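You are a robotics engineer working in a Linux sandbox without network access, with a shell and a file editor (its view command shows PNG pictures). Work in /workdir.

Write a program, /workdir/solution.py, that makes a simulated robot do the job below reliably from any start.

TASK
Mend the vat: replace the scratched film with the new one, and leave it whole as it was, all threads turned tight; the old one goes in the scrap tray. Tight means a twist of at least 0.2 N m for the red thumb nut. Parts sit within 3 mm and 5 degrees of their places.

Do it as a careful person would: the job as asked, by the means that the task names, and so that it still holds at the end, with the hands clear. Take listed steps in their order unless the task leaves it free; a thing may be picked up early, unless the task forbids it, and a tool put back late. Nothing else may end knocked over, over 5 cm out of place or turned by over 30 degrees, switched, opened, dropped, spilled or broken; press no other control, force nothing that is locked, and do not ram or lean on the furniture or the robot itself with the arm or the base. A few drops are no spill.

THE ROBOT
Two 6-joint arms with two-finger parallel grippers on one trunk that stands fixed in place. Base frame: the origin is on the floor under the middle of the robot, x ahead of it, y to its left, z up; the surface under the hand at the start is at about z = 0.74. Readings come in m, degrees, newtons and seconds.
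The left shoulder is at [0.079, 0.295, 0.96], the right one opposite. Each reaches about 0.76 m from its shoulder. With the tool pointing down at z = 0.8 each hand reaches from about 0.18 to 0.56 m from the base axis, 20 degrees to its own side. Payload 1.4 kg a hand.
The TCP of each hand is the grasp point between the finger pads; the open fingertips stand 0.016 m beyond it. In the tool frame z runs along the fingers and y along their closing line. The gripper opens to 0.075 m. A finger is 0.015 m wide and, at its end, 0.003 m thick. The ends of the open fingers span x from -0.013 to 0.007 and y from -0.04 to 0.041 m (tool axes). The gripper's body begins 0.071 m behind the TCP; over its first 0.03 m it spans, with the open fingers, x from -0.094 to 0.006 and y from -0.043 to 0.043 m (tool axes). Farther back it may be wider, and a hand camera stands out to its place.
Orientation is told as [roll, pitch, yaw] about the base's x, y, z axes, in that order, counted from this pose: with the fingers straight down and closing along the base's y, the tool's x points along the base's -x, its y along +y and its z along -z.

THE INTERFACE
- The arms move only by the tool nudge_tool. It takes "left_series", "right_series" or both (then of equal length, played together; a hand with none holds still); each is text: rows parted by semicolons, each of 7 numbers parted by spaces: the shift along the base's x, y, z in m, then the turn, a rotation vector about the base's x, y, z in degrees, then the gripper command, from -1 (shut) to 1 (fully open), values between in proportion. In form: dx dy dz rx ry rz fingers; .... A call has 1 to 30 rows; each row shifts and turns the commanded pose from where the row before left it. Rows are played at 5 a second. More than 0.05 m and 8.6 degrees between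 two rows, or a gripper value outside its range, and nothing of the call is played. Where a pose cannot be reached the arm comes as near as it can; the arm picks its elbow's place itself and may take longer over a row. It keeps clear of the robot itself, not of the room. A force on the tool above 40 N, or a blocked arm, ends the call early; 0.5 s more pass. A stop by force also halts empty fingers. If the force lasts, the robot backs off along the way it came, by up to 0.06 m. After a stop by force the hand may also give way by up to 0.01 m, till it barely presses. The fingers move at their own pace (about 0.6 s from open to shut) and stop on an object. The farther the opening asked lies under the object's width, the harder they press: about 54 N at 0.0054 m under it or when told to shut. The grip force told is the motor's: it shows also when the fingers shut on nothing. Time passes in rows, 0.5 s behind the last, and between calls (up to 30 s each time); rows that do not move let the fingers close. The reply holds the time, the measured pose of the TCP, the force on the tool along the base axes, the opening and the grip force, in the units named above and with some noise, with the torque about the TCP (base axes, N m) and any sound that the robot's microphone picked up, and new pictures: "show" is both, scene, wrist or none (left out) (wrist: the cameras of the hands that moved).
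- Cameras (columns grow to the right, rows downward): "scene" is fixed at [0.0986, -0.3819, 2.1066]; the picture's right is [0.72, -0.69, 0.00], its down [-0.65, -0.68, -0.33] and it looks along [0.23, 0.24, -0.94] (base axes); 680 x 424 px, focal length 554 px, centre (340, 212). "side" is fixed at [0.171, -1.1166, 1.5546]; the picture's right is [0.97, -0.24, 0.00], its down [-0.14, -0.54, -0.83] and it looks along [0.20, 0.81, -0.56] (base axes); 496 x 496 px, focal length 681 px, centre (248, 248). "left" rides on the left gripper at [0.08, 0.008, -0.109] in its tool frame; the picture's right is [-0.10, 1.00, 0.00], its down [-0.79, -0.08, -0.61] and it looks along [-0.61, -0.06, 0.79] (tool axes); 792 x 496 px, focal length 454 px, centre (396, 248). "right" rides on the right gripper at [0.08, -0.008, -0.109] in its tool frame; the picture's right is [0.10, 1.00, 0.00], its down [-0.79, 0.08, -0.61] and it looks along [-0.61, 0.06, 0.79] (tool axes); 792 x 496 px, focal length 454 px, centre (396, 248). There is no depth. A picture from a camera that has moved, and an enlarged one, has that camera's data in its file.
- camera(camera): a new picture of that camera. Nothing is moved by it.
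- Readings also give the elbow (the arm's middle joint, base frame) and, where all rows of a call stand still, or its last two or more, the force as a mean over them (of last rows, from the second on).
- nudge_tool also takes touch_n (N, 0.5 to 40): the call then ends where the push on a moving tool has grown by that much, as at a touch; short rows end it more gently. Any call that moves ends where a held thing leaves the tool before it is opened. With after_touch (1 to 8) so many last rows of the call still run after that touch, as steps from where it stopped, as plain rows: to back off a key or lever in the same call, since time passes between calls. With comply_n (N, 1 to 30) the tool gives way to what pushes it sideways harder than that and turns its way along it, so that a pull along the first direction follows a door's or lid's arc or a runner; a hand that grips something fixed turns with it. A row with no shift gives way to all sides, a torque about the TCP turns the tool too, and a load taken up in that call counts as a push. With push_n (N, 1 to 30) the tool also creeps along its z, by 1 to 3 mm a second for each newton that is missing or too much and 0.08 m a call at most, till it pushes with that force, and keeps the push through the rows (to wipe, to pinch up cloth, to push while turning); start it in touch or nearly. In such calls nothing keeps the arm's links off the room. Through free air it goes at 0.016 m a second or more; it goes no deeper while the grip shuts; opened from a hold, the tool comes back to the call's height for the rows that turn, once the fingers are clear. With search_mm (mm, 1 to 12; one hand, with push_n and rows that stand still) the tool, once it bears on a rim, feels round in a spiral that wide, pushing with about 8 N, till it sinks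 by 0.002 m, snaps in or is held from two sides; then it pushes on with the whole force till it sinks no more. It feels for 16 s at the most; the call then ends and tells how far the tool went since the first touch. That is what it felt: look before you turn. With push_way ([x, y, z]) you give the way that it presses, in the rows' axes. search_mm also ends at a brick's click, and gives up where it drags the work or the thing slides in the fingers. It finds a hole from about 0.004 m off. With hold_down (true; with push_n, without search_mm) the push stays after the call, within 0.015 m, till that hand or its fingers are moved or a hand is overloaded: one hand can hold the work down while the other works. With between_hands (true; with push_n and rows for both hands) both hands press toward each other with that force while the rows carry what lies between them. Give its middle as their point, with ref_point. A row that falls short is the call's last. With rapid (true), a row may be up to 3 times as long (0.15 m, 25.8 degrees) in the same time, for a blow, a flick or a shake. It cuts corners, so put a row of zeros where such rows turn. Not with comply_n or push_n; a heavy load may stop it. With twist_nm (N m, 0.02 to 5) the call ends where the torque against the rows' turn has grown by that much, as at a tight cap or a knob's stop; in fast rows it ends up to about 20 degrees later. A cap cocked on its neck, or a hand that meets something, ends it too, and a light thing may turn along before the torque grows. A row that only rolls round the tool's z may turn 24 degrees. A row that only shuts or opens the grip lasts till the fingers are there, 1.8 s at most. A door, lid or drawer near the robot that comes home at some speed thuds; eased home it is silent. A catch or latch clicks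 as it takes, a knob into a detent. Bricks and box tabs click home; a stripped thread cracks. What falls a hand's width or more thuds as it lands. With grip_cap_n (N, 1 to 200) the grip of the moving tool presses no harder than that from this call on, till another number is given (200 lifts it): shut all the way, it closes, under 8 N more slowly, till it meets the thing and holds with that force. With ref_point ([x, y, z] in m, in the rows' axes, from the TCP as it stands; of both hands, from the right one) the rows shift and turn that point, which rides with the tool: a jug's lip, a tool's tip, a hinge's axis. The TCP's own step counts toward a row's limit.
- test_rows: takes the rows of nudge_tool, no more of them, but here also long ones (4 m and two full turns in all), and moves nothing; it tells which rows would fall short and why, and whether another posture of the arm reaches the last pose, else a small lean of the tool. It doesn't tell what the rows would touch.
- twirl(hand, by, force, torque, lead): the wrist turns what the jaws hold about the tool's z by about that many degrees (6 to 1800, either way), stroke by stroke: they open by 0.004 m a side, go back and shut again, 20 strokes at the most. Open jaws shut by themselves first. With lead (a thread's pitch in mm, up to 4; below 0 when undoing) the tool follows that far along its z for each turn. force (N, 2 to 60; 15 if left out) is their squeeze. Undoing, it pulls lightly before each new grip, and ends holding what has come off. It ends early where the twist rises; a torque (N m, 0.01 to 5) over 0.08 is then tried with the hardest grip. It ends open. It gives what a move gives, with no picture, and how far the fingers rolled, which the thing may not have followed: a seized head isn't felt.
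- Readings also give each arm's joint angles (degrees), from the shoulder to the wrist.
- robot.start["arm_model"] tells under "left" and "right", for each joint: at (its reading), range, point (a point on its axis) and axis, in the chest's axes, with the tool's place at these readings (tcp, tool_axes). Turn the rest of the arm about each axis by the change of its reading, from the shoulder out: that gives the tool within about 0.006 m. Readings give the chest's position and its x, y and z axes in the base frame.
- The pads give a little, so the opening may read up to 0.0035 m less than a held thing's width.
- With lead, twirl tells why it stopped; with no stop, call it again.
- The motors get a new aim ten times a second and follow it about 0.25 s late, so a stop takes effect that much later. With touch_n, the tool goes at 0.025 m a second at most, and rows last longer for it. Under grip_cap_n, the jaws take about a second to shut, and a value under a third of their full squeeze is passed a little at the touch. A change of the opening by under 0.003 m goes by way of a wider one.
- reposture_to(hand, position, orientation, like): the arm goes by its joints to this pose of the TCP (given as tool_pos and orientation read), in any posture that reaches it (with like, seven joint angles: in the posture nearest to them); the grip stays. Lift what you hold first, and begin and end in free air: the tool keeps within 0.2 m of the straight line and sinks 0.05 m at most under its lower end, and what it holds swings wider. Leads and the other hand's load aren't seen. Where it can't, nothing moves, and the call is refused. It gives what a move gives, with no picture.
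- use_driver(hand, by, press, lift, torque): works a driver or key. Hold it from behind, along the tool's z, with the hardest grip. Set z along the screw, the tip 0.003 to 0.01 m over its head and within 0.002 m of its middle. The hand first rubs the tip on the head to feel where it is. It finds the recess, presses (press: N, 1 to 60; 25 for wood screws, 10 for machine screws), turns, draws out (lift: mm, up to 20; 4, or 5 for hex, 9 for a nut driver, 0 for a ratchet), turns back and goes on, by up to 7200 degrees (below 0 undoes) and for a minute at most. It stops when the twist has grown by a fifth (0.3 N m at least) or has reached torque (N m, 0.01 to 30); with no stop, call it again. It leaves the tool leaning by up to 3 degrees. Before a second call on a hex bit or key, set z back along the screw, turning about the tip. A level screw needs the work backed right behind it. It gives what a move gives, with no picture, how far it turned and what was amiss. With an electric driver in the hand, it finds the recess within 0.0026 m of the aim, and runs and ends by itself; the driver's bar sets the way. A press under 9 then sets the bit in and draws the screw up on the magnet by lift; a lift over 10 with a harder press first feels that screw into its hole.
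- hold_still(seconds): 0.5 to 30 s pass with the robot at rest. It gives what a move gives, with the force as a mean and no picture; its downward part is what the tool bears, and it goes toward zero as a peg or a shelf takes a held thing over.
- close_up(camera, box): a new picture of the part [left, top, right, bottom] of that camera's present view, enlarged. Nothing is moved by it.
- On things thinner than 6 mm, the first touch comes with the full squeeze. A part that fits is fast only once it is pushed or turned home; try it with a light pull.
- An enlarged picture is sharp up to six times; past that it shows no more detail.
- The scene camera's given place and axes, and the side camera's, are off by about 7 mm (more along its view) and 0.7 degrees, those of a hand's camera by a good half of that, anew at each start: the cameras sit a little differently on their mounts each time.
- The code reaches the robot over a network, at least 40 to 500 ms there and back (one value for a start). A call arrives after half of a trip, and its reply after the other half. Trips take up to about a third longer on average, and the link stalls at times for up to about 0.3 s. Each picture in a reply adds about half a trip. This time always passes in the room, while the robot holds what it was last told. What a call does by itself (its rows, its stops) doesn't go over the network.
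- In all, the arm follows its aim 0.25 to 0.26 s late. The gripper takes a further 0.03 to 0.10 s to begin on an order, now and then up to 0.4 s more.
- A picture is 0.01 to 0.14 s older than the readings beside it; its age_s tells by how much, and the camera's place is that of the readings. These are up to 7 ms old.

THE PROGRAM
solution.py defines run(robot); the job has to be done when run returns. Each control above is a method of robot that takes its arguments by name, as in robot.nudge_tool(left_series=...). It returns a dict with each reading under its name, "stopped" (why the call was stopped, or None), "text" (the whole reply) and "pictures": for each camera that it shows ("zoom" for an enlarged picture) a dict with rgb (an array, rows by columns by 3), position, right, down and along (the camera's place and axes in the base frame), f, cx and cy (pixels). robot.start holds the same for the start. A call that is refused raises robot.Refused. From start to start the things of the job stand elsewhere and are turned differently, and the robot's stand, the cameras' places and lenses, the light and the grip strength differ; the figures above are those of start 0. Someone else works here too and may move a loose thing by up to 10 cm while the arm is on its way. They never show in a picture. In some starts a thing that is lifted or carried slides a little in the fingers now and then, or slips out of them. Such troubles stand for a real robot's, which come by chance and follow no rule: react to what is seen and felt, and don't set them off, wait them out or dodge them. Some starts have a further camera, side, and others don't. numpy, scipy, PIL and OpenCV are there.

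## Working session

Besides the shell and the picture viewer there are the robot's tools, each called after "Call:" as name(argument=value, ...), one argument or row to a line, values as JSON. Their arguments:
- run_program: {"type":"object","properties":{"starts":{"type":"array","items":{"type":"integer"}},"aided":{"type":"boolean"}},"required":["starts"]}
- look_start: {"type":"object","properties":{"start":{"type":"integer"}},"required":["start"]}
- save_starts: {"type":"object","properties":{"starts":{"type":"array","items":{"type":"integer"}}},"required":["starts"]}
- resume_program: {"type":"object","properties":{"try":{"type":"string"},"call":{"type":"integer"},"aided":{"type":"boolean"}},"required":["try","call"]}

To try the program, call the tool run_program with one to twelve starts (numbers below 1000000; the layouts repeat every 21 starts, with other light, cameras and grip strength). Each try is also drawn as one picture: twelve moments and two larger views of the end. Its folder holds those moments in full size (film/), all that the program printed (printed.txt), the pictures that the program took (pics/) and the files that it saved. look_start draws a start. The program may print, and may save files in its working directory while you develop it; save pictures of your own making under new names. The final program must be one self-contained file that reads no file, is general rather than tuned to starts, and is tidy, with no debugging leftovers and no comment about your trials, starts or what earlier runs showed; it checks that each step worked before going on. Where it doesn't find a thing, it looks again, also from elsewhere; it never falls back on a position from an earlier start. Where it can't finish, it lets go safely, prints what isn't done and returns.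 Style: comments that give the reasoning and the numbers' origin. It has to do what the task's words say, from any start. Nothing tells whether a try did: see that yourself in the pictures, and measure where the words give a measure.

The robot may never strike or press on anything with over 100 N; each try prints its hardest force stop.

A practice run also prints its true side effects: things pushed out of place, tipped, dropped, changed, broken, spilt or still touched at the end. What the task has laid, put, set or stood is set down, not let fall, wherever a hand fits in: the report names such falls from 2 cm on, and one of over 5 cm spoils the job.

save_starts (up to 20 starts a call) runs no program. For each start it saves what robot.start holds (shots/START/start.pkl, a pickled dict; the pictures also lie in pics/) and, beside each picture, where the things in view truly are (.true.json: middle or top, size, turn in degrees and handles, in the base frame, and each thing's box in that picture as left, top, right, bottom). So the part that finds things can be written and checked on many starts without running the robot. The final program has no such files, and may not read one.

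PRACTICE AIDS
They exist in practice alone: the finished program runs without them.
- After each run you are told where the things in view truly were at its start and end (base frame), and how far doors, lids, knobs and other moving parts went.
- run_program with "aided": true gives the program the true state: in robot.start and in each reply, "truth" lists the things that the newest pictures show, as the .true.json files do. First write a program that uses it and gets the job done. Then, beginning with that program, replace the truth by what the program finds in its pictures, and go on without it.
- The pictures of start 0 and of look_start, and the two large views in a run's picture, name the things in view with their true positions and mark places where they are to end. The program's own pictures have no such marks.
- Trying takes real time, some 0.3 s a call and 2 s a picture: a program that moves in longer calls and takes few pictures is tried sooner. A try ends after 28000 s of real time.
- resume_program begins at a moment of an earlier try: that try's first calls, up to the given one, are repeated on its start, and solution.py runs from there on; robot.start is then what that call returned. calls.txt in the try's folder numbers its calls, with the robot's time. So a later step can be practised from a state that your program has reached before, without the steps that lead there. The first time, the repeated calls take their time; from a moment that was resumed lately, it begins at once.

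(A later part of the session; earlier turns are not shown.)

```bash
cd /workdir; cat src/f_*.py; cat src/devlog.py src/devrun.py
```

```text
# ----------------------------------------------------------------------------
# Looking: the scene camera tells roughly where things are, the hand cameras exactly.
# ----------------------------------------------------------------------------

FOUND = 0.45     # a right pose has 0.6 to 0.85 of its edges in the picture, a wrong one about 0.3
EXPECTED = 0.33  # less will do for a thing that is just where it was thought
FAR_REACHES = (24, 15, 9, 5, 3, 2, 2)

# In a partial view, height and tilt trade off against position. So a thing that is known to
# lie flat is held to that firmly: all points of an edge err alike, and would outvote it.
FLAT = slack_of(10, 0.15, 0.04, 4)
ANY_WAY = slack_of(15, 20, 12, 10)

# Views of the vat for measuring an arm: fingertips short of it and over the table, swing, lean.
VIEWS = ((0.09, 0.145, 0, 20), (0.05, 0.10, 65, 5), (0.09, 0.11, 0, 30), (0.05, 0.10, -65, 5))


def best_of(fits):
    return max(fits, key=lambda fit: fit.merit)


def tumbles(name):
    """The ways in which a thing may have come to rest after a fall, over a spot of the table."""
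    if name in NUTS:
        ways = [turn(), turn(x=180), *(turn(z=yaw) @ turn(y=90) for yaw in range(0, 360, 30))]
        return [shift(z=NUT_RADIUS) @ way @ shift(z=-NUT_HEIGHT / 2) for way in ways]
    return [shift()] + [shift(z=0.03) @ turn(roll, pitch) for roll in (0, 15, -15, 30, -30) for pitch in (0, 13, -13)]


class Eyes:
    """Keeps the bench up to date from pictures."""

    def __init__(self, robot, bench):
        self.robot, self.bench = robot, bench
        self.first = Picture(robot.start["pictures"]["scene"])

    # --- By the scene camera

    def overview(self):
        return Picture(self.robot.camera(camera="scene")["pictures"]["scene"])

    def survey(self, *names):
        """With the arms out of the way, check where these things are, and seek those that are gone."""
        for name in names:
            withdraw(*self.bench.arms)
            if name in self.bench.places and self.confirm(name, self.bench.places[name]):
                continue
            if not any(self.confirm(name, place) for place in self.candidates(name)):
                self.seek_by_hand(name)

    def confirm(self, name, place):
        """Whether an enlarged scene picture shows a thing at about this pose."""
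        reach = SHAPES[name].half + 0.03
        pixels = self.first.pixels(apply(place, box_corners((*-reach, 0), (*reach, 0.06))))
        box = np.clip([pixels.min(0), pixels.max(0)], 0, self.first.size).astype(int)
        if (box[1] - box[0]).min() < 16:
            return False
        picture = Picture(self.robot.close_up(camera="scene", box=box.ravel().tolist())["pictures"]["zoom"])
        # The camera's distance is told only roughly, so the fit may slide along the view, and is then put back.
        slack = slack_of(15, 3 if name in NUTS else 15, 0.7, 5)
        fit = best_of(find(picture, *self.bench.scene(name, place), slack, 0.02, [yaw], keep=1)
                      for yaw in turns_of(name, 4, 4))
        middle = fit.place[:3, 3] + (0, 0, SHAPES[name].height)
        fit.place[:3, 3] += picture.on_level(picture.pixels(middle), place[2, 3] + SHAPES[name].height) - middle
        log('   dz', round((middle[2] - place[2, 3] - SHAPES[name].height) * 1000))
        log('confirm', self.robot.n, name, round(fit.merit, 2), fit.count, fit.place[:3, 3] * 1000, round(yaw_of(fit.place), 1), round(tilt_of(fit.place), 1))
        if fit.merit > FOUND:
            self.bench.note(name, slid(place, fit.place))
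        return fit.merit > FOUND

    def candidates(self, name):
        """The three likeliest poses of a thing that lies flat anywhere on the table."""
        picture, places = self.overview(), self.bench.places
        yaw = yaw_of(places.get(name, places.get("base", turn(z=-90))))
        scene, group = self.without_twin(name, lying(0.45, 0.05, yaw))
        fits = [refine(picture, moved(scene, group, place), group, slack_of(15, 0.1, 0.1, 8), (7, 4, 2, 2))
                for place in search(picture, scene, group, 0.45, turns_of(name, 90), 10)]
        found = [levelled(fit.place) for fit in sorted(fits, key=lambda fit: -fit.merit)]
        return [place for i, place in enumerate(found) if all(apart(place, better) > 0.015 for better in found[:i])][:3]

    def without_twin(self, name, place):
        """A scene for seeking a thing, in which what could be taken for it is masked out."""
        company = self.bench.company(name)
        with self.bench.supposing(name, place):
            twins = [other for other in self.bench.places if other not in company
                     and (other.split()[-1] == name.split()[-1] or (name in NUTS and other == "tray"))]
            return [(SHAPES[part], self.bench.places[part]) for part in company + twins], list(range(len(company)))

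    # --- By the hands' cameras

    def look_at(self, arm, place, short, height, swing, lean):
        """A picture of a place from about this view, as far as reach and clutter allow."""
        for share, nearer in itertools.product((1, 0.5), (0, 0.02, -0.02, 0.04, -0.04, 0.07, -0.07, 0.1, 0.15, 0.2)):
            spot = (lying(*place[:2, 3], arm.bearing(place)) @ shift(-nearer) @ turn(z=share * swing)
                    @ tool_at((-short, 0, height), 0, lean))
            if (self.bench.allows(arm, [spot], OPEN, np.zeros((0, 3)))
                    and arm.can_follow(arm.route(shift(-8 * MM) @ spot, 25))):
                arm.travel(spot, OPEN)
                return arm.look()
        raise Trouble(f"the {arm.side} hand gets no view of {place[:2, 3].round(2)}")

    def seek_by_hand(self, name):
        """Look for a thing where it was last, where the scene camera suggests, and then all over the table."""
        last = self.bench.places.get(name)
        spots = self.candidates(name)
        if last is not None:
            spots = [spot for spot in spots[:1] if apart(spot, last) < 0.1] + [levelled(last)] + spots
        spots += [lying(x, y, yaw_of(spots[0])) for x in (0.3, 0.45, 0.6) for y in (0.4, 0.2, 0, -0.2, -0.4)]
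        for spot in spots:
            arm, other = sorted(self.bench.arms, key=lambda arm: abs(arm.distance(spot) - 0.4))
            other.withdraw()
            with contextlib.suppress(Trouble):
                self.bench.note(name, self.inspect(arm, name, spot))
                return
        raise Trouble(f"the {name} is nowhere to be seen")

    def inspect(self, arm, name, spot):
        """Find a thing that lies any way up near a spot: roughly from high up, then from two sides."""
        def tumbled(picture, around, distance, most):
            fits = [find(picture, *self.without_twin(name, levelled(around) @ way), ANY_WAY, distance,
                         turns_of(name, most), keep=2) for way in tumbles(name)]
            return sorted((fit for fit in fits if -0.02 < lowest(name, fit.place) - TABLE < 0.08),
                          key=lambda fit: -fit.merit * min(1, fit.count / 150))

        rough = tumbled(self.look_at(arm, spot, 0.04, 0.19, 0, 5), spot, 0.12, 60)
        log('rough', self.robot.n, name, [(round(f.merit, 2), f.count, (f.place[:3, 3] * 1000).round(), round(tilt_of(f.place))) for f in rough[:1]])
        if not rough or rough[0].merit < EXPECTED:
            raise Lost(name)
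        pictures = [self.look_at(arm, rough[0].place, 0.03, 0.1 if name in NUTS else 0.15, swing, 8) for swing in (35, -35)]
        pairs = [(fit, refine(second, *self.bench.scene(name, fit.place), 4 * fit.spread + slack_of(1, 1, 0.3, 0.3)))
                 for first, second in (pictures, pictures[::-1]) for fit in tumbled(first, rough[0].place, 0.04, 10)[:5]]
        fit = best_of([Fit(spot)] + [Fit(then.place, (fit.support + then.support) / 2, (fit.count + then.count) / 2)
                                     for fit, then in pairs])
        log('inspect', self.robot.n, name, round(fit.merit, 2), fit.count, fit.place[:3, 3] * 1000, round(yaw_of(fit.place)), round(tilt_of(fit.place)))
        snap(pictures[1], *self.bench.scene(name, fit.place), fit.place, self.robot.n, 'inspect ' + name)
        if fit.merit < FOUND:
            raise Lost(name)
        if tilt_of(fit.place) > (12 if name in NUTS else 1.5):
            return fit.place
        return levelled(fit.place, None if fit.place[2, 3] < TABLE + 3 * MM else fit.place[2, 3])

    def see(self, picture, name):
        """Measure a thing in a hand camera's picture. Tells how far it was from where it was thought."""
        name = self.bench.company(name)[0]
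        place = self.bench.places[name]
        flat = tilt_of(place) < 0.1
        scene, group = self.bench.scene(name, place)
        slack = FLAT if flat else slack_of(5, 1, 0.5, 3)
        fit = best_of([refine(picture, scene, group, slack, FAR_REACHES[1:]), find(picture, scene, group, slack, 0.025, keep=2)])
        if fit.merit < FOUND:  # perhaps the arm errs by more than usual here
            loose = refine(picture, moved(scene, group, fit.place), group, slack_of(5, 3, 0.7, 2), FAR_REACHES[1:])
            log('   loose', round(fit.merit, 2), round(loose.merit, 2), difference(loose.place, fit.place) * U6)
            fit = loose if loose.merit > max(FOUND, fit.merit + 0.15) else fit
        log('see', self.robot.n, name, round(fit.merit, 2), fit.count, difference(fit.place, place) * U6)
        snap(picture, scene, group, fit.place, self.robot.n, name)
        if fit.merit < (EXPECTED if apart(fit.place, place) < 8 * MM else FOUND):
            raise Lost(name)
        self.bench.note(name, slid(place, fit.place) if flat else fit.place)
        return apart(fit.place, place)

    def see_part(self, picture, name, place, slack):
        """Measure one part of the stack by itself."""
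        with self.bench.apart_from_stack(name):
            scene, group = self.bench.scene(name, place)
        fit = best_of(refine(picture, scene, group, slack, FAR_REACHES[first:]) for first in (0, 3))
        log('part', self.robot.n, name, round(fit.merit, 2), fit.count, as_step(inverse(place) @ fit.place) * U6)
        snap(picture, scene, group, fit.place, self.robot.n, name + ' part')
        if fit.merit < EXPECTED:
            raise Lost(name)
        return fit.place

    def see_load(self, arm):
        """Measure how the carried thing sits in the fingers, as it may have slid. Gives the picture."""
        picture = arm.look()

        def fitted(load, slack, reaches):
            return refine(picture, *self.bench.scene(arm.held, arm.place @ load), slack, reaches)

        slack = slack_of(2, 0.5, 0.2, 0.1) if arm.held in NUTS else slack_of(3, 1, 2, 1.5)
        kept = best_of(fitted(arm.load, slack, FAR_REACHES[first:]) for first in (1, 3))
        slipped = best_of(fitted(shift(along) @ turn(y=swing) @ arm.load, slack_of(4, 3, 5, 1.5), FAR_REACHES)
                          for along in (0, 7 * MM, -7 * MM) for swing in (0, 7, -7, 16, -16))
        fit = slipped if slipped.merit > max(FOUND, kept.merit + 0.1) else kept
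        log('load', self.robot.n, arm.held, round(kept.merit, 2), round(slipped.merit, 2), fit.count, as_step(inverse(arm.place @ arm.load) @ fit.place) * U6)
        snap(picture, *self.bench.scene(arm.held, arm.place @ arm.load), fit.place, self.robot.n, arm.held + ' load')
        if fit.merit > EXPECTED:
            arm.load = inverse(arm.place) @ fit.place
        self.bench.note(arm.held, arm.place @ arm.load)
        return picture

    def calibrate(self, arm, level):
        """Fit an arm's errors so that the vat stays put in views from several sides, and lies
        where the scene camera has it. Level says that it is known to stand flat on the table."""
        self.survey("base")
        vat, views = levelled(self.bench.places["base"]), []
        for view in VIEWS:
            picture = self.look_at(arm, vat, *view)
            arm.measure_mount(picture)
            fit = find(picture, *self.bench.scene("base", vat), slack_of(20, 20, 6, 6), 0.07, (-6, 0, 6))
            log('view', self.robot.n, round(fit.merit, 2), fit.count, difference(fit.place, vat) * U6)
            snap(picture, *self.bench.scene("base", vat), fit.place, self.robot.n, 'view')
            if fit.merit < FOUND:
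                raise Trouble("the vat is not where it was")
            views.append((arm.angles, inverse(picture.place) @ fit.place))
            misfit = arm.fit_errors([(angles, arm.mount @ seen) for angles, seen in views], vat,
                                    scatter(1, 0.2, 0.1, 0.4) if level else scatter(1, 4, 3, 0.4))
        seen = arm.place @ arm.mount @ views[-1][1]
        log('calib', arm.side, round(misfit, 1), 'tilt', round(tilt_of(seen), 1), arm.errors[:12] / DEG, arm.errors[12:18] * U6, arm.errors[18:] * 1000)
        self.survey("base")
        if misfit > 3 or apart(self.bench.places["base"], vat) > 5 * MM:
            raise Trouble("the vat moved while it was being measured")
        # With one end up on a frame the vat would tilt by 2.4 degrees at least.
        self.bench.note("base", levelled(seen) if tilt_of(seen) < 1.5 else seen)


import pickle as _pk, time as _time, os as _os
np.set_printoptions(precision=2,suppress=True,linewidth=200)
_LOGF=open("out.txt","w"); _QUIET=[False]
_NT=[0]; CAP=[1e9,99]
def log(*a):
    _NT[0]+=a[0]=='TROUBLE'
    if not _QUIET[0]: _LOGF.write(" ".join(" ".join(str(x) for x in a).split())+"\n"); _LOGF.flush()
U6=np.repeat([1000,1/DEG],3)
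def _pack(r):
    return {**r,'pictures':{k:{**p,'rgb':cv2.imencode('.png',np.asarray(p['rgb'],'uint8'))[1]} for k,p in r.get('pictures',{}).items()}}
def _unpack(r):
    return {**r,'pictures':{k:{**p,'rgb':cv2.imdecode(p['rgb'],1)} for k,p in r.get('pictures',{}).items()}}
def readlog(d):
    f=open(d+'/log.pkl','rb'); st=_pk.load(f); L=[]
    while True:
        try: L.append(_pk.load(f))
        except Exception: return st,L
class Logged:
    """Logs every call; with replay=(folder, n) answers the first n calls from an earlier log."""
    def __init__(s,robot,replay=None):
        s._r=robot; s.start=robot.start; s.Refused=robot.Refused; s.n=0; s.f=open('log.pkl','wb'); s.t=0; s.old=[]
        if replay:
            st,L=readlog('/workdir/runs/'+replay[0]); s.start=_unpack(st); s.old=L[:replay[1]]; _QUIET[0]=True
        s.last=s.start; _pk.dump(_pack(s.start),s.f)
    def __getattr__(s,name):
        if name.startswith('_'): raise AttributeError(name)
        def call(**k):
            t0=_time.time()
            if t0-_T0>CAP[0] or _NT[0]>=CAP[1]: raise RuntimeError('dev cap')
            if s.n<len(s.old):
                assert s.old[s.n][1]==name,(s.n,name); r=_unpack(s.old[s.n][3])
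            else: _QUIET[0]=False; r=getattr(s._r,name)(**k)
            r['real']=_time.time()-t0; s.n+=1; s.last={**s.last,**r}; s.t=r.get('t',s.t)
            _pk.dump((s.n,name,k,_pack(r)),s.f); s.f.flush()
            x=[a+':'+str(v) for a,v in r.items() if not a.startswith(('left_','right_','chest','left joints','right joints')) and a not in ('text','t','truth','pictures','real') and v]
            if x: log('   !!',s.n,name,x)
            return r
        return call
def state(L,tag=''):
    r=L.robot.last
    log(' ',L.robot.n,L.robot.t,L.side[0],tag,'miss',np.round(difference(L.place,L.goal)*U6,1),'F',r[L.side+'_wrist_force'],'tz',L.twist,'o',L.opening)
def snap(pic,scene,group,place,n,name):
    _os.makedirs('snap',exist_ok=True)
    im=np.ascontiguousarray((255*(pic.colour[...,::-1]/255.)**.7).astype('uint8'))
    _,uv,_,lk,_=expected_edges(pic,moved(scene,group,place),group)
    for u,l in zip(uv,lk): cv2.circle(im,tuple(np.round(u*8).astype(int)),8,(0,255,0) if l[0]!=l[1] else (255,255,0),-1,cv2.LINE_AA,3)
    f='snap/%04d_%s'%(n,name.replace(' ','_')); cv2.imwrite(f+'.jpg',im)
    key={id(v):k for k,v in SHAPES.items()}
    _pk.dump((pic.place,[(key.get(id(s)) or vars(s),p) for s,p in scene],group,place),open(f+'.pkl','wb'))
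_ARMKEYS=('errors','measured','angles','opening','grip','aim','wanted','trim','held','load','mount','mount_merit')
def checkpoint(job,number,title):
    r=job.eyes.robot; log('== STEP',number,title,'call',r.n,'t',r.t,'real',round(_time.time()-_T0))
    _pk.dump(dict(n=r.n,number=number,arms=[{k:getattr(a,k) for k in _ARMKEYS} for a in job.arms],bench={k:v for k,v in vars(job.bench).items() if k!='arms'},job={k:v for k,v in vars(job).items() if k not in('arms','bench','eyes')}),open('ck%02d.pkl'%number,'wb'))
_T0=_time.time()
def run(robot):
    import traceback
    try:
        if RESUME:
            d='/workdir/runs/'+RESUME[0]; ck=_pk.load(open(d+'/ck%02d.pkl'%RESUME[1],'rb'))
            class _R:
                start=_unpack(_pk.load(open(d+'/log.pkl','rb')))
                def __getattr__(s,k,r=robot): return getattr(r,k)
            robot=Logged(_R()); robot.n=ck['n']; job=Job(robot)
            for a,v in zip(job.arms,ck['arms']): vars(a).update(v)
            vars(job.bench).update(ck['bench']); vars(job).update(ck['job']); job.run(ck['number'])
        else:
            job=Job(Logged(robot)); job.run()
        checkpoint(job,99,'end')
    except Exception: log(traceback.format_exc()); print('CRASH')
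```

```bash
cd /workdir; sed -n 1,300p src/g_*.py
```

```text
# ----------------------------------------------------------------------------
# The job
# ----------------------------------------------------------------------------

PITCH = 1 * MM  # the studs are M6
THREAD = 6.0    # turns from where a nut catches to where it is tight
TIGHT = 0.5     # N m as read: the 0.2 asked for, and room for the rub on the wall and in the wrist
SWINGS = ((-100, 100), (-90, 90), (-100, 60), (-60, 100), (-60, 60), (-100, 20), (-20, 100), (-35, 35))
EASING = np.cumsum([0.5] + [1] * 7 + [0.5]) / 8  # a stroke in nine rows, gentle at both ends

# A hole finds its stud from about 2 mm off, and sight is good to about 1 mm. The arm is too
# soft to rub a thing round on the studs, so after two misses it is set down beside the aim.
PECKS = [shift(x * MM, y * MM) for x, y in
         ((0, 0), (0, 0), (2, 0), (-2, 0), (0, 2), (0, -2), (2.5, 2.5), (-2.5, -2.5), (2.5, -2.5), (-2.5, 2.5))]


class Turner:
    """An arm that turns a nut on its stud in strokes. Its yaws count from the arm's bearing."""

    def __init__(self, arm, seat):
        self.arm = arm
        self.centre(seat)
        for self.low, self.high in SWINGS:
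            # Tried a little towards the other hand, to have something to spare.
            sweep = [shift(y=-8 * MM * arm.outward) @ self.at(yaw, 0) for yaw in np.linspace(self.low, self.high, 11)]
            if arm.reaches(*sweep) and arm.can_follow(arm.route(sweep[0], 30) + sweep):
                self.stroke = (self.high - self.low) / 360  # in turns
                return
        raise Trouble(f"the {arm.side} hand has no room to turn the nut")

    def centre(self, seat):
        self.seat = lying(*seat[:2, 3], self.arm.bearing(seat), seat[2, 3])

    def nut_at(self, yaw, turns):
        """The nut's pose when it is undone by so many turns."""
        return self.seat @ shift(z=turns * PITCH) @ turn(z=yaw)

    def at(self, yaw, turns):
        return self.nut_at(yaw, np.clip(turns, 0, THREAD + 0.5)) @ NUT_GRIP

    def sweep(self, end, turns, rise=0.0):
        start = wrapped(yaw_of(self.arm.goal @ DOWN) - yaw_of(self.seat))
        return [self.at(start + (end - start) * share, turns + rise * share) for share in EASING]

    def regrip(self, yaw, turns, anchor=False, force=200):
        """Open, swing back round the nut and take it anew."""
        arm = self.arm
        arm.follow([arm.goal] * 2 + self.sweep(yaw, turns), [2 * NUT_RADIUS + 10 * MM] * 11, rapid=True)
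        state(arm, 'open')
        if anchor:
            arm.anchor()
        arm.set_grip(0, grip_cap_n=force)
        if arm.opening < 1.5 * NUT_RADIUS:
            raise Trouble("the nut is not between the fingers")

    def tighten(self):
        """Turn on in small steps with the full grip. Tells whether the twist came up to tight."""
        arm, twists = self.arm, []
        yaw = (self.low + self.high) / 2 + 30
        self.regrip(yaw, 0)
        for _ in range(15):
            yaw -= 2 if arm.twist > TIGHT / 2 else 4  # against a stop, each degree adds 0.13 N m
            arm.follow([self.at(yaw, 0)])
            state(arm, 'tighten')
            twists.append(arm.twist)
            # Weak fingers slip round the nut a little under that twist.
            if arm.twist > TIGHT or sum(twist > 0.75 * TIGHT for twist in twists) > 4:
                return True
        return False


class Job:
    """The steps of mending the vat. Each can be begun again after a mishap."""

    def __init__(self, robot):
        self.arms = [Arm(robot, "left"), Arm(robot, "right")]
        self.bench = Bench(self.arms)
        self.eyes = Eyes(robot, self.bench)
        self.home = None                        # where the vat stood
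        self.undone = dict.fromkeys(NUTS, 0.0)  # turns
        self.lost = set()                       # what has to be sought before going on

    def steps(self):
        left, right = self.arms
        return [("find the things", self.find_things),
                ("bring the vat in reach of both hands", self.bring_vat_in_reach),
                ("measure the left arm", self.eyes.calibrate, left, True),
                ("measure the right arm", self.eyes.calibrate, right, True),
                ("find room for the wall", self.reserve_room),
                ("take off the left nut", self.take_nut_off, left),
                ("take off the right nut", self.take_nut_off, right),
                ("take off the wall", self.put_aside, "wall"),
                ("take off the sealing ring", self.put_aside, "ring"),
                ("put the old film in the tray", self.scrap_old_film),
                ("put on the new film", self.put_on, "new film"),
                ("put on the sealing ring", self.put_on, "ring"),
                ("put on the wall", self.put_on, "wall"),
                ("start the left nut", self.start_nut, left),
                ("start the right nut", self.start_nut, right),
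                # One tight nut alone would lever up the wall's other end.
                ("run the left nut down", self.screw_down, left, False),
                ("screw the right nut tight", self.screw_down, right, True),
                ("screw the left nut tight", self.screw_down, left, True),
                ("put the vat back", self.put_vat_back),
                ("check the result", self.check_result)]

    def run(self, first=0):
        steps = self.steps()
        for number, (title, *step) in list(enumerate(steps))[first:]:
            checkpoint(self, number, title)
            if not self.persist(title, *step):
                with contextlib.suppress(Trouble):
                    self.let_go()
                print("Not done:", "; ".join(title for title, *_ in steps[number:]))
                return
        print("The vat is mended.")

    def persist(self, title, step, *arguments):
        for attempt in range(8):
            try:
                if attempt:
                    self.let_go()
                    self.look_round()
                step(*arguments)
                return True
            except Trouble as trouble:
                print(f"Could not {title} this time: {trouble}.")
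                log('TROUBLE', title, trouble)
                if isinstance(trouble, Lost):
                    self.lost.add(trouble.name)
        return False

    # --- Getting back to a known state

    def let_go(self):
        """Set down what is carried, and take both hands away."""
        for arm in sorted(self.arms, key=lambda arm: arm.held is not None):
            if arm.held and arm.opening < SHAPES[arm.held].width / 2:
                self.lost.add(self.bench.company(arm.held)[0])
            elif arm.held:
                self.lay_down(arm)
            if arm.grip == 0:
                self.release(arm)
        withdraw(*self.arms)

    def look_round(self):
        bench = self.bench
        for name in sorted(self.lost):
            if name != "base":
                bench.take_off(name)
            self.eyes.seek_by_hand(name)
            self.lost.remove(name)
            if bench.is_next_on_stack(name):
                bench.put_on(name)
        self.eyes.survey(*(name for name, place in bench.places.items()
                           if name not in bench.stack[1:] and bench.room(name, [place])[0] > 0))

    # --- Taking and putting

    def other(self, arm):
        return self.arms[arm is self.arms[0]]

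    def take(self, arm, name, grip, width=None):
        """Look at a thing from just over the grip, go down and shut the fingers on it."""
        width, places = width or SHAPES[name].width, self.bench.places
        arm.travel(backed_off(places[name] @ grip, 0.05), width + PLAY)
        if self.eyes.see(arm.look(), name) > 0.01:
            arm.move(backed_off(places[name] @ grip, 0.05))
            self.eyes.see(arm.look(), name)
        goal = places[name] @ grip
        arm.move(backed_off(goal, 0.022))
        arm.settle(goal, 0.8 * MM)
        before = arm.place
        arm.set_grip(0, grip_cap_n=200)
        state(arm, 'took ' + name)
        if abs(arm.opening - width) > 4 * MM:
            raise Trouble(f"the fingers missed the {name}")
        # Shutting centres the thing between the fingers.
        return shift(y=-(inverse(before) @ goal)[1, 3]) @ inverse(before) @ places[name]

    def pick_up(self, arm, name, grip):
        arm.load = self.take(arm, name, grip)
        arm.held = name

    def move_load(self, arm, *places, stride=0.02):
        """Move the carried thing through these poses of its own."""
        arm.burden = sum(WEIGHTS[part] for part in self.bench.company(arm.held))
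        try:
            arm.move(*(place @ inverse(arm.load) for place in places), stride=stride)
        finally:
            self.bench.note(arm.held, arm.place @ arm.load)
        state(arm, 'moved ' + arm.held)
        if arm.opening < SHAPES[arm.held].width / 2:
            raise Trouble(f"the {arm.held} slipped from the fingers")

    def carry(self, arm, target):
        """Lift the carried thing, and bring it over a target."""
        rise, across = self.bench.way(arm.held, arm.goal @ arm.load, target)
        self.move_load(arm, *rise, stride=8 * MM)
        self.move_load(arm, *across)

    def set_down(self, arm, target):
        """Lower the carried thing till it rests, and let go. The soft arm takes up the last 2 mm."""
        name = arm.held
        self.move_load(arm, shift(z=8 * MM) @ target, shift(z=-2 * MM) @ target, stride=6 * MM)
        if self.bench.places[name][2, 3] > target[2, 3] + 6 * MM:
            raise Trouble(f"something lies under the {name}")
        self.release(arm)
        if tilt_of(target) > 5:
            raise Lost(name)
        self.bench.note(name, levelled(target, target[2, 3]))
        self.eyes.see(arm.look(), name)

    def release(self, arm):
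        """Let the thing bear its own weight, open the fingers, and lift them clear."""
        if arm.burden:
            arm.burden = 0.0
            arm.send([arm.wanted])
        arm.held = None
        arm.set_grip(arm.opening + PLAY)
        arm.trim = np.zeros(6)
        arm.move(backed_off(arm.place, 0.05), stride=0.012)

    def lay_down(self, arm, user=None):
        """Put the carried thing on a free spot of the table close by, handy for the arm that uses it next."""
        self.other(arm).withdraw()
        bench, name, start, user = self.bench, arm.held, arm.place @ arm.load, user or arm
        points, grip = bench.points(bench.company(name)), inverse(arm.load)
        spots = bench.free_spots(name, yaw_of(start) + np.array(turns_of(name, 30, 30)),
                                 lambda spot: apart(spot, start) + 2 * max(0, abs(user.distance(spot) - 0.35) - 0.05))
        if name in NUTS:
            attitude = pose((tool_at((0, 0, 0), 0, righting_lean(arm.load)) @ arm.load)[:3, :3])
            spots = [lying(*spot[:2, 3], arm.bearing(spot) + swing, TABLE - lowest(name, attitude)) @ attitude
                     for spot in spots[:300] for swing in (0, 60, -60)]
        elif name in bench.stack:
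            spots = [spot @ SEATS[name] for spot in spots]
        for spot in spots[:900]:
            # It may land a little aside, and the hand has to get at it again.
            around = [shift(x, y) @ spot @ grip for x, y in circle(0.012, 0, 6)]
            if bench.allows(arm, around, SHAPES[name].width + PLAY, points):
                rise, across = bench.way(name, start, spot)
                path = [place @ grip for place in (rise[-1], *across[::-2][::-1])]
                if not bench.crosses_clutter(name, across[1:]) and arm.can_follow(path + around):
                    self.carry(arm, spot)
                    self.set_down(arm, spot)
                    return
        self.lower_blindly(arm)

    def lower_blindly(self, arm):
        """For want of a free spot, rest the carried thing on whatever is under it."""
        name = arm.held
        while arm.place[2, 3] < arm.goal[2, 3] + 5 * MM:
            self.move_load(arm, shift(z=-6 * MM) @ arm.goal @ arm.load)
        self.release(arm)
        raise Lost(self.bench.company(name)[0])

    def fetch(self, name, targets):
        """Bring a frame over the best of some targets, by way of the table if no one grip suits both ends."""
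        bench = self.bench
        withdraw(*self.arms)
        with bench.apart_from_stack(name):
            plan = bench.plan(name, targets)
            stop = None if plan else self.stopover(name, targets)
        arm, grip, target = plan or stop
        self.pick_up(arm, name, grip)
        bench.take_off(name)
        self.carry(arm, target)
        if plan:
            return arm, target
        self.set_down(arm, target)
        return self.fetch(name, targets)

    def stopover(self, name, targets):
        bench, start = self.bench, self.bench.places[name]
        for spot in bench.free_spots(name, yaw_of(start) + np.array(turns_of(name, 60, 20)),
                                     lambda spot: apart(spot, start) + apart(spot, targets[0]))[:300:3]:
            with bench.supposing(name, spot):
                onward = bench.plan(name, targets)
            plan = onward and bench.plan(name, [spot])
            if plan:
                return plan
        raise Trouble(f"no grip takes the {name} to its place")

    # --- The vat as a whole

    def find_things(self):
        withdraw(*self.arms)
        pictures = [self.eyes.first, self.eyes.overview()]
        self.bench.chart(pictures)
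        self.eyes.survey("base", "tray", "new film")
        self.bench.chart(pictures)  # these three no longer count as clutter
        self.home = levelled(self.bench.places["base"])
        nearer, farther = sorted(self.arms, key=lambda arm: arm.distance(self.home))
        self.eyes.calibrate(nearer, False)
        farther.errors[FOOT] = nearer.errors[FOOT]  # mostly the scene camera's error, so the same for both

    def workable(self, place):
        """Whether with the vat here each hand can turn its nut, and hold the vat for the other."""
        points = self.bench.points(self.bench.stack)
        for arm in self.arms:
```

```bash
cd /workdir; sed -n 301,600p src/g_*.py
```

```text
            seat = place @ SEATS[arm.side + " nut"]
            nut = lying(*seat[:2, 3], arm.bearing(seat), seat[2, 3]) @ shift(0.01)
            for path in ([place @ SEATS["wall"] @ tab_grip(arm)], [nut @ turn(z=yaw) @ NUT_GRIP for yaw in (-90, 0, 90)]):
                if not self.bench.allows(arm, path, 2 * TAB_HALF + PLAY, points):
                    return False
        return True

    def films_can_be_swapped(self, place):
        """Whether with the vat here one grip takes each film all the way."""
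        bench = self.bench
        with bench.supposing("base", place), bench.apart_from_stack(*bench.stack[1:]):
            bench.places = {name: bench.places[name] for name in ("base", "old film", "new film", "tray")}
            return bench.plan("old film", bench.tray_spots()) and bench.plan("new film", [bench.seat("new film")])

    def bring_vat_in_reach(self):
        """Move the vat to where both hands work on it with ease, unless it stands flat at such a place."""
        bench = self.bench
        start = bench.places["base"]

        def strain(place):
            stretches = [arm.distance(place @ SEATS[arm.side + " nut"]) for arm in self.arms]
            return sum(abs(stretch - 0.41) for stretch in stretches) + abs(yaw_of(place) + 90) / 500

        if tilt_of(start) < 1 and self.workable(start) and self.films_can_be_swapped(start):
            return
        spots = bench.free_spots("base", range(-120, -29, 10), lambda spot: strain(spot) + 0.4 * apart(spot, start))
        for choosy in (True, False):
            for spot in itertools.islice(filter(self.workable, spots), 60):
                if (not choosy or self.films_can_be_swapped(spot)) and self.move_vat([spot]):
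                    return
        if not self.workable(start):
            raise Trouble("there is no place where both hands reach the vat")

    def move_vat(self, spots):
        plan = self.bench.plan("wall", [spot @ SEATS["wall"] for spot in spots],
                               [arm for arm in self.arms if arm.measured])
        if plan:
            arm, grip, target = plan
            log('move vat', arm.side, target[:2, 3] * 1000, yaw_of(target))
            self.other(arm).withdraw()
            self.pick_up(arm, "wall", grip)
            self.carry(arm, target)
            self.set_down(arm, target)
        return plan is not None

    def put_vat_back(self):
        """Back to where it stood, or as near to that as leaves it clear of other things."""
        spots = [shift(x, y) @ self.home for x in (0, -0.015, 0.015) for y in (0, -0.015, 0.015)]
        place = self.bench.places["base"]
        if apart(place, self.home) > 0.01 or abs(wrapped(yaw_of(place) - yaw_of(self.home))) > 5:
            withdraw(*self.arms)
            if not self.move_vat([spot for spot, room in zip(spots, self.bench.room("base", spots)) if room > 0]):
                raise Trouble("the vat's place is taken")

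    def check_result(self):
        self.eyes.survey("base", "tray", "old film")
        self.scrap_old_film()
        withdraw(*self.arms)

    # --- The frames

    def spots_aside(self, name):
        """Poses on the table where a frame could wait, the best first. Far down the list they are thinned out."""
        bench, start = self.bench, self.bench.places[name]
        with bench.apart_from_stack(name):
            spots = bench.free_spots(name, yaw_of(start) + np.array(turns_of(name, 75, 15)), lambda spot: (
                apart(spot, start) + abs(wrapped(yaw_of(spot) - yaw_of(start))) / 600
                + min(abs(arm.distance(spot) - 0.4) for arm in self.arms)))
        return spots[:120:4] + spots[120:1200:30]

    def reserve_room(self):
        """Choose the wall's spot now, so that no nut is laid there."""
        with self.bench.apart_from_stack("wall"):
            plan = self.bench.plan("wall", self.spots_aside("wall"))
        self.bench.reserved = plan and plan[2]

    def put_aside(self, name):
        """Lift a frame off the studs and lay it on the table; if room is short, the ring goes on the wall."""
        bench = self.bench
        if bench.lies_apart(name, 0):
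            return
        spots, bench.reserved = self.spots_aside(name), None
        if name == "ring":
            spots.append(levelled(bench.places["wall"], TABLE + WALL))
        arm, spot = self.fetch(name, spots)
        picture = self.eyes.see_load(arm)
        if spot[2, 3] > TABLE + PLATE:
            self.eyes.see(picture, "wall")
            spot = bench.places["wall"] @ shift(z=WALL)
        self.set_down(arm, spot)

    def old_film_is_in_tray(self):
        inside = inverse(self.bench.places["tray"]) @ self.bench.places["old film"]
        return tilt_of(inside) < 3 and (abs(apply(inside, footprint("old film"))[:, :2]) < TRAY_HALF).all()

    def scrap_old_film(self):
        if self.old_film_is_in_tray():
            return
        self.eyes.survey("tray")
        arm, planned = self.fetch("old film", self.bench.tray_spots())
        picture = self.eyes.see_load(arm)
        with contextlib.suppress(Lost):  # the milky film often hides the tray, whose rim would then be felt
            self.eyes.see(picture, "tray")
        self.set_down(arm, min(self.bench.tray_spots(), key=lambda spot: norm(difference(spot, planned))))
        if not self.old_film_is_in_tray():
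            raise Trouble("the old film does not lie flat in the tray")

    def put_on(self, name):
        """Thread a frame onto both studs and lower it to its seat."""
        bench = self.bench
        if name in bench.stack:
            return
        arm, _ = self.fetch(name, [bench.seat(name)])
        if not any(self.thread_on(arm, peck) for peck in PECKS):
            raise Trouble(f"the {name} does not go onto the studs")
        self.release(arm)
        bench.put_on(name)
        picture = arm.look()
        self.eyes.see(picture, "base")
        self.eyes.see_part(picture, name, bench.seat(name), slack_of(1, 0.5, 0.2, 0.5))

    def thread_on(self, arm, peck):
        """Try once to lower the carried frame along the studs. Tells whether it got to its seat."""
        name = arm.held
        self.eyes.see(self.eyes.see_load(arm), "base")
        seat = self.bench.seat(name)
        drop = STUD_TOP - SEATS[name][2, 3] - (WALL - WALL_TAB if name == "wall" else 0.0)
        self.touch_down(arm, seat @ peck @ shift(z=drop), 8 * MM)
        for level in (drop - 8 * MM, max(drop - 0.02, 0), -2 * MM):
            # From here on the studs guide the frame, and the arm stays where they hold it.
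            self.move_load(arm, slid(shift(z=level) @ seat, arm.place @ arm.load), stride=5 * MM)
            holes = apply(inverse(seat) @ arm.place @ arm.load, [(STUD_X, 0, 0), (-STUD_X, 0, 0)])
            log('   holes', round(level * 1000), (holes - [(STUD_X, 0, 0), (-STUD_X, 0, 0)]) * 1000)
            if holes[:, 2].max() > level + 5 * MM:
                self.move_load(arm, slid(shift(z=drop + CLEARANCE) @ seat, arm.place @ arm.load), stride=5 * MM)
                return False
        return True

    def touch_down(self, arm, resting, depth):
        """Aim the carried thing just over the studs' ends and go slowly down. Each mm that it
        falls short presses with about 0.3 N."""
        arm.settle(shift(z=4 * MM) @ resting @ inverse(arm.load), 0.6 * MM)
        self.move_load(arm, shift(z=-depth) @ resting, stride=2 * MM)

    # --- The nuts

    def hold_vat(self, arm):
        """Hold the vat by a tab: it is so light that it would turn along with a nut."""
        self.other(arm).withdraw()
        self.take(arm, "wall", tab_grip(arm), 2 * TAB_HALF)

    def grip_seated_nut(self, arm, nut):
        """Look at a nut on its stud, and bring the open fingers round it."""
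        turner = Turner(arm, self.bench.seat(nut))
        arm.travel(shift(z=0.03) @ turner.at(0, 0), 2 * NUT_RADIUS + 10 * MM)
        picture = arm.look()
        self.eyes.see(picture, "base")
        rise = shift(z=min(self.undone[nut], THREAD + 0.5) * PITCH)
        place = self.eyes.see_part(picture, nut, rise @ self.bench.seat(nut), slack_of(1, 0.2, 0.1, 0.1))
        turner.centre(inverse(rise) @ place)
        arm.settle(turner.at(0, self.undone[nut]), 1.5 * MM)
        return turner

    def comes_off(self, arm):
        """Whether the held nut follows a light pull."""
        before, goal = arm.place[2, 3], arm.goal
        arm.move(raised(goal, before + 8 * MM), stride=2.5 * MM)
        state(arm, 'pull %.1f' % ((arm.place[2, 3] - before) * 1000))
        if arm.place[2, 3] > before + 4 * MM:
            return True
        arm.move(raised(goal, before), stride=4 * MM)
        return False

    def take_nut_off(self, arm):
        nut = arm.side + " nut"
        if nut in self.bench.stack:
            self.unscrew(arm, nut)
        self.make_handy(arm, nut)

    def unscrew(self, arm, nut):
        holder = self.other(arm)
        self.hold_vat(holder)
        turner = self.grip_seated_nut(arm, nut)
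        for number in range(int(1.6 * THREAD / turner.stroke)):
            turner.regrip(turner.low, self.undone[nut], anchor=number % 3 == 2)
            arm.follow(turner.sweep(turner.high, self.undone[nut], turner.stroke), rapid=True)
            self.undone[nut] += turner.stroke
            state(arm, 'undone %.2f' % self.undone[nut])
            if self.undone[nut] > THREAD + 0.4 and self.comes_off(arm):
                break
        else:
            raise Trouble(f"the {nut} does not come off")
        self.bench.take_off(nut)
        arm.held, arm.load = nut, inverse(NUT_GRIP)
        self.move_load(arm, *(shift(z=0.02) @ turner.nut_at(yaw, 0) for yaw in (turner.high, 0)))
        self.release(holder)
        self.eyes.see_load(arm)
        self.lay_down(arm)

    def nut_grip(self, arm, nut, leans):
        """A grip on a loose nut that is clear of its neighbours, or None."""
        place, points = self.bench.places[nut], self.bench.points([nut])
        self.other(arm).withdraw()
        return next((grip for grip in nut_grips(arm, place, leans)
                     if self.bench.allows(arm, [place @ grip], 2 * NUT_RADIUS + PLAY, points)
                     and arm.can_follow(arm.route(shift(-6 * MM) @ place @ grip, 30))), None)

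    def make_handy(self, user, nut):
        """See to it that a loose nut stands upright where its arm can take it for turning. Gives that grip."""
        for _ in range(4):
            grip = self.nut_grip(user, nut, [NUT_LEAN]) if self.bench.lies_apart(nut, 0) else None
            if grip is not None:
                return grip
            for arm in (user, self.other(user)):
                grip = self.nut_grip(arm, nut, [NUT_LEAN, 25, 37, 0])
                if grip is not None:
                    self.pick_up(arm, nut, grip)
                    self.lay_down(arm, user)
                    break
            else:
                break
        raise Trouble(f"neither hand gets at the {nut}")

    def start_nut(self, arm):
        """Set a nut on its stud and turn it till the thread has caught."""
        bench, nut = self.bench, arm.side + " nut"
        if nut in bench.stack:
            return
        grip = self.make_handy(arm, nut)
        turner = Turner(arm, bench.seat(nut))
        self.pick_up(arm, nut, grip)
        resting = (STUD_TOP - SEATS[nut][2, 3]) / PITCH  # on the stud's end, in turns
        # A nut is the same all round, so its yaw may as well be the hand's.
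        arm.load = arm.load @ turn(z=-yaw_of(NUT_GRIP @ arm.load))
        self.carry(arm, turner.nut_at(0, 0))
        for peck in PECKS:
            self.move_load(arm, *(shift(z=0.01) @ turner.nut_at(yaw, resting) for yaw in (0, turner.high)))
            self.eyes.see(self.eyes.see_load(arm), "base")
            turner.centre(peck @ bench.seat(nut))
            self.touch_down(arm, turner.nut_at(turner.high, resting), 7 * MM)
            log('   nut at', ((arm.place @ arm.load)[:3, 3] - turner.seat[:3, 3]) * 1000)
            self.move_load(arm, *(turner.nut_at(yaw, THREAD - 4) for yaw in np.linspace(turner.high, turner.low, 30)))
            if not self.comes_off(arm):
                bench.put_on(nut)
                self.undone[nut] = THREAD - turner.stroke
                self.release(arm)
                return
            self.move_load(arm, shift(z=0.01) @ turner.nut_at(turner.low, resting))
        raise Trouble(f"the {nut} does not catch")

    def screw_down(self, arm, tight):
        """Turn a nut tight, or down to about a turn over the wall. The light grip slips sooner than it strips the thread."""
        holder, nut = self.other(arm), arm.side + " nut"
        self.start_nut(arm)
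        self.hold_vat(holder)
        turner = self.grip_seated_nut(arm, nut)
        for number in range(int(2.5 * THREAD / turner.stroke)):
            if not tight and self.undone[nut] < 1.3:
                break
            turner.regrip(turner.high, self.undone[nut], anchor=number % 3 == 2, force=25)
            ran = arm.follow(turner.sweep(turner.low, self.undone[nut], -turner.stroke), rapid=True, twist_nm=0.22)
            self.undone[nut] -= turner.stroke * ran
            state(arm, 'undone %.2f' % self.undone[nut])
            if (not ran or self.undone[nut] < -0.5) and turner.tighten():
                self.undone[nut] = 0.0
                break
        else:
            raise Trouble(f"the {nut} does not go down")
        self.release(arm)
        picture = arm.look()
        self.eyes.see(picture, "base")
        place = self.eyes.see_part(picture, nut, self.bench.seat(nut), slack_of(0.5, 3, 0.1, 0.1))
        if place[2, 3] > self.bench.seat(nut)[2, 3] + (2 if tight else 4) * MM:
            self.undone[nut] = (place[2, 3] - self.bench.seat(nut)[2, 3]) / PITCH
            raise Trouble(f"the {nut} is short of the wall")
        self.release(holder)


def run(robot):
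    Job(robot).run()
```

```bash
cd /workdir; cat mk_all.sh; cat tmp/mockall.txt | cut -c1-220 | head -90
```

```text
#!/bin/bash
cd /workdir; printf "%s\n" "$@" | xargs -P2 -I{} sh -c 'timeout 280 python3 mock.py {} 2>&1 | tail -4 | cut -c1-200 | uniq -c; grep -E "MOCK [^N]" tmp/mock{}/out.txt | cut -c1-30 | sort | uniq -c | head -4'
      2 Could not put the old film in the tray this time: no grip takes the old film to its place.
      1 Not done: put the old film in the tray; put on the new film; put on the sealing ring; put on the wall; start the left nut; start the right nut; run the left nut down; screw the right nut tight; screw 
      1 1 t 523 cpu 48 tests 27 ['base', 'old film'] {'left nut': None, 'right nut': None} home [ -98. -140.  -54.] tray 284
      1 The vat is mended.
      1 10 t 1098 cpu 68 tests 41 ['base', 'new film', 'ring', 'wall'] {'left nut': np.float64(5.931478193880303e-05), 'right nut': np.float64(0.0)} home [-7. 10. -0.] tray 5
      1 MOCK DRAG wall [ 4.35 -3.75 -0
      1 The vat is mended.
      1 5 t 1108 cpu 64 tests 38 ['base', 'new film', 'ring', 'wall'] {'left nut': np.float64(2.0242019126470722e-05), 'right nut': np.float64(0.0)} home [-17.  -3.   0.] tray 4
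      1 The vat is mended.
      1 15 t 1085 cpu 59 tests 40 ['base', 'new film', 'ring', 'wall'] {'left nut': np.float64(0.0), 'right nut': np.float64(2.007208558375674e-08)} home [-0.  0.  0.] tray 0
      1 The vat is mended.
      1 14 t 1063 cpu 60 tests 41 ['base', 'new film', 'ring', 'wall'] {'left nut': np.float64(0.0012285986893552767), 'right nut': np.float64(0.0)} home [ 0. -0.  0.] tray 20
      1 The vat is mended.
      1 6 t 1097 cpu 63 tests 36 ['base', 'new film', 'ring', 'wall'] {'left nut': np.float64(0.0), 'right nut': np.float64(0.0)} home [-14.   3.   0.] tray 0
      1 The vat is mended.
      1 0 t 1090 cpu 67 tests 36 ['base', 'new film', 'ring', 'wall'] {'left nut': np.float64(0.0), 'right nut': np.float64(5.835592864700503e-05)} home [-33.  14.   0.] tray 1
      1 The vat is mended.
      1 2 t 1108 cpu 65 tests 36 ['base', 'new film', 'ring', 'wall'] {'left nut': np.float64(1.166114429796355e-05), 'right nut': np.float64(0.0)} home [-15.   5.   0.] tray 1
      1 The vat is mended.
      1 3 t 1089 cpu 65 tests 36 ['base', 'new film', 'ring', 'wall'] {'left nut': np.float64(1.6468889943629013e-07), 'right nut': np.float64(1.8692758045249195e-05)} home [-14.  -2.   0.] tray 1
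      1 The vat is mended.
      1 4 t 1102 cpu 66 tests 36 ['base', 'new film', 'ring', 'wall'] {'left nut': np.float64(3.244362011006135e-06), 'right nut': np.float64(0.0)} home [-23.   4.   1.] tray 1
      1 The vat is mended.
      1 7 t 1094 cpu 66 tests 36 ['base', 'new film', 'ring', 'wall'] {'left nut': np.float64(0.0), 'right nut': np.float64(0.0)} home [-18.  -1.   0.] tray 1
      1 The vat is mended.
      1 8 t 1241 cpu 74 tests 53 ['base', 'new film', 'ring', 'wall'] {'left nut': np.float64(5.242415689110658e-07), 'right nut': np.float64(0.0)} home [-14.  -3.   0.] tray 2
      1 The vat is mended.
      1 9 t 1092 cpu 61 tests 40 ['base', 'new film', 'ring', 'wall'] {'left nut': np.float64(0.0), 'right nut': np.float64(0.0)} home [-0. -0.  0.] tray 1
      1 MOCK DRAG old film [ 3.54 4.78
      1 The vat is mended.
      1 11 t 1103 cpu 62 tests 36 ['base', 'new film', 'ring', 'wall'] {'left nut': np.float64(0.0), 'right nut': np.float64(0.0)} home [-21.   3.   0.] tray 1
      1 The vat is mended.
      1 12 t 1092 cpu 66 tests 36 ['base', 'new film', 'ring', 'wall'] {'left nut': np.float64(1.6428718241614762e-07), 'right nut': np.float64(0.0)} home [-23.  10.   0.] tray 1
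      1 The vat is mended.
      1 16 t 1104 cpu 68 tests 36 ['base', 'new film', 'ring', 'wall'] {'left nut': np.float64(0.0), 'right nut': np.float64(2.4194982788432957e-05)} home [-23.  10.   0.] tray 1
      1 The vat is mended.
      1 17 t 1111 cpu 72 tests 36 ['base', 'new film', 'ring', 'wall'] {'left nut': np.float64(1.4114702421608172e-05), 'right nut': np.float64(0.0)} home [-19.  18.   0.] tray 2
      1 MOCK DRAG wall [ 5.35 4.5 -0. 
      1 The vat is mended.
      1 18 t 1113 cpu 68 tests 36 ['base', 'new film', 'ring', 'wall'] {'left nut': np.float64(0.0), 'right nut': np.float64(0.0)} home [-15.   1.   0.] tray 1
```

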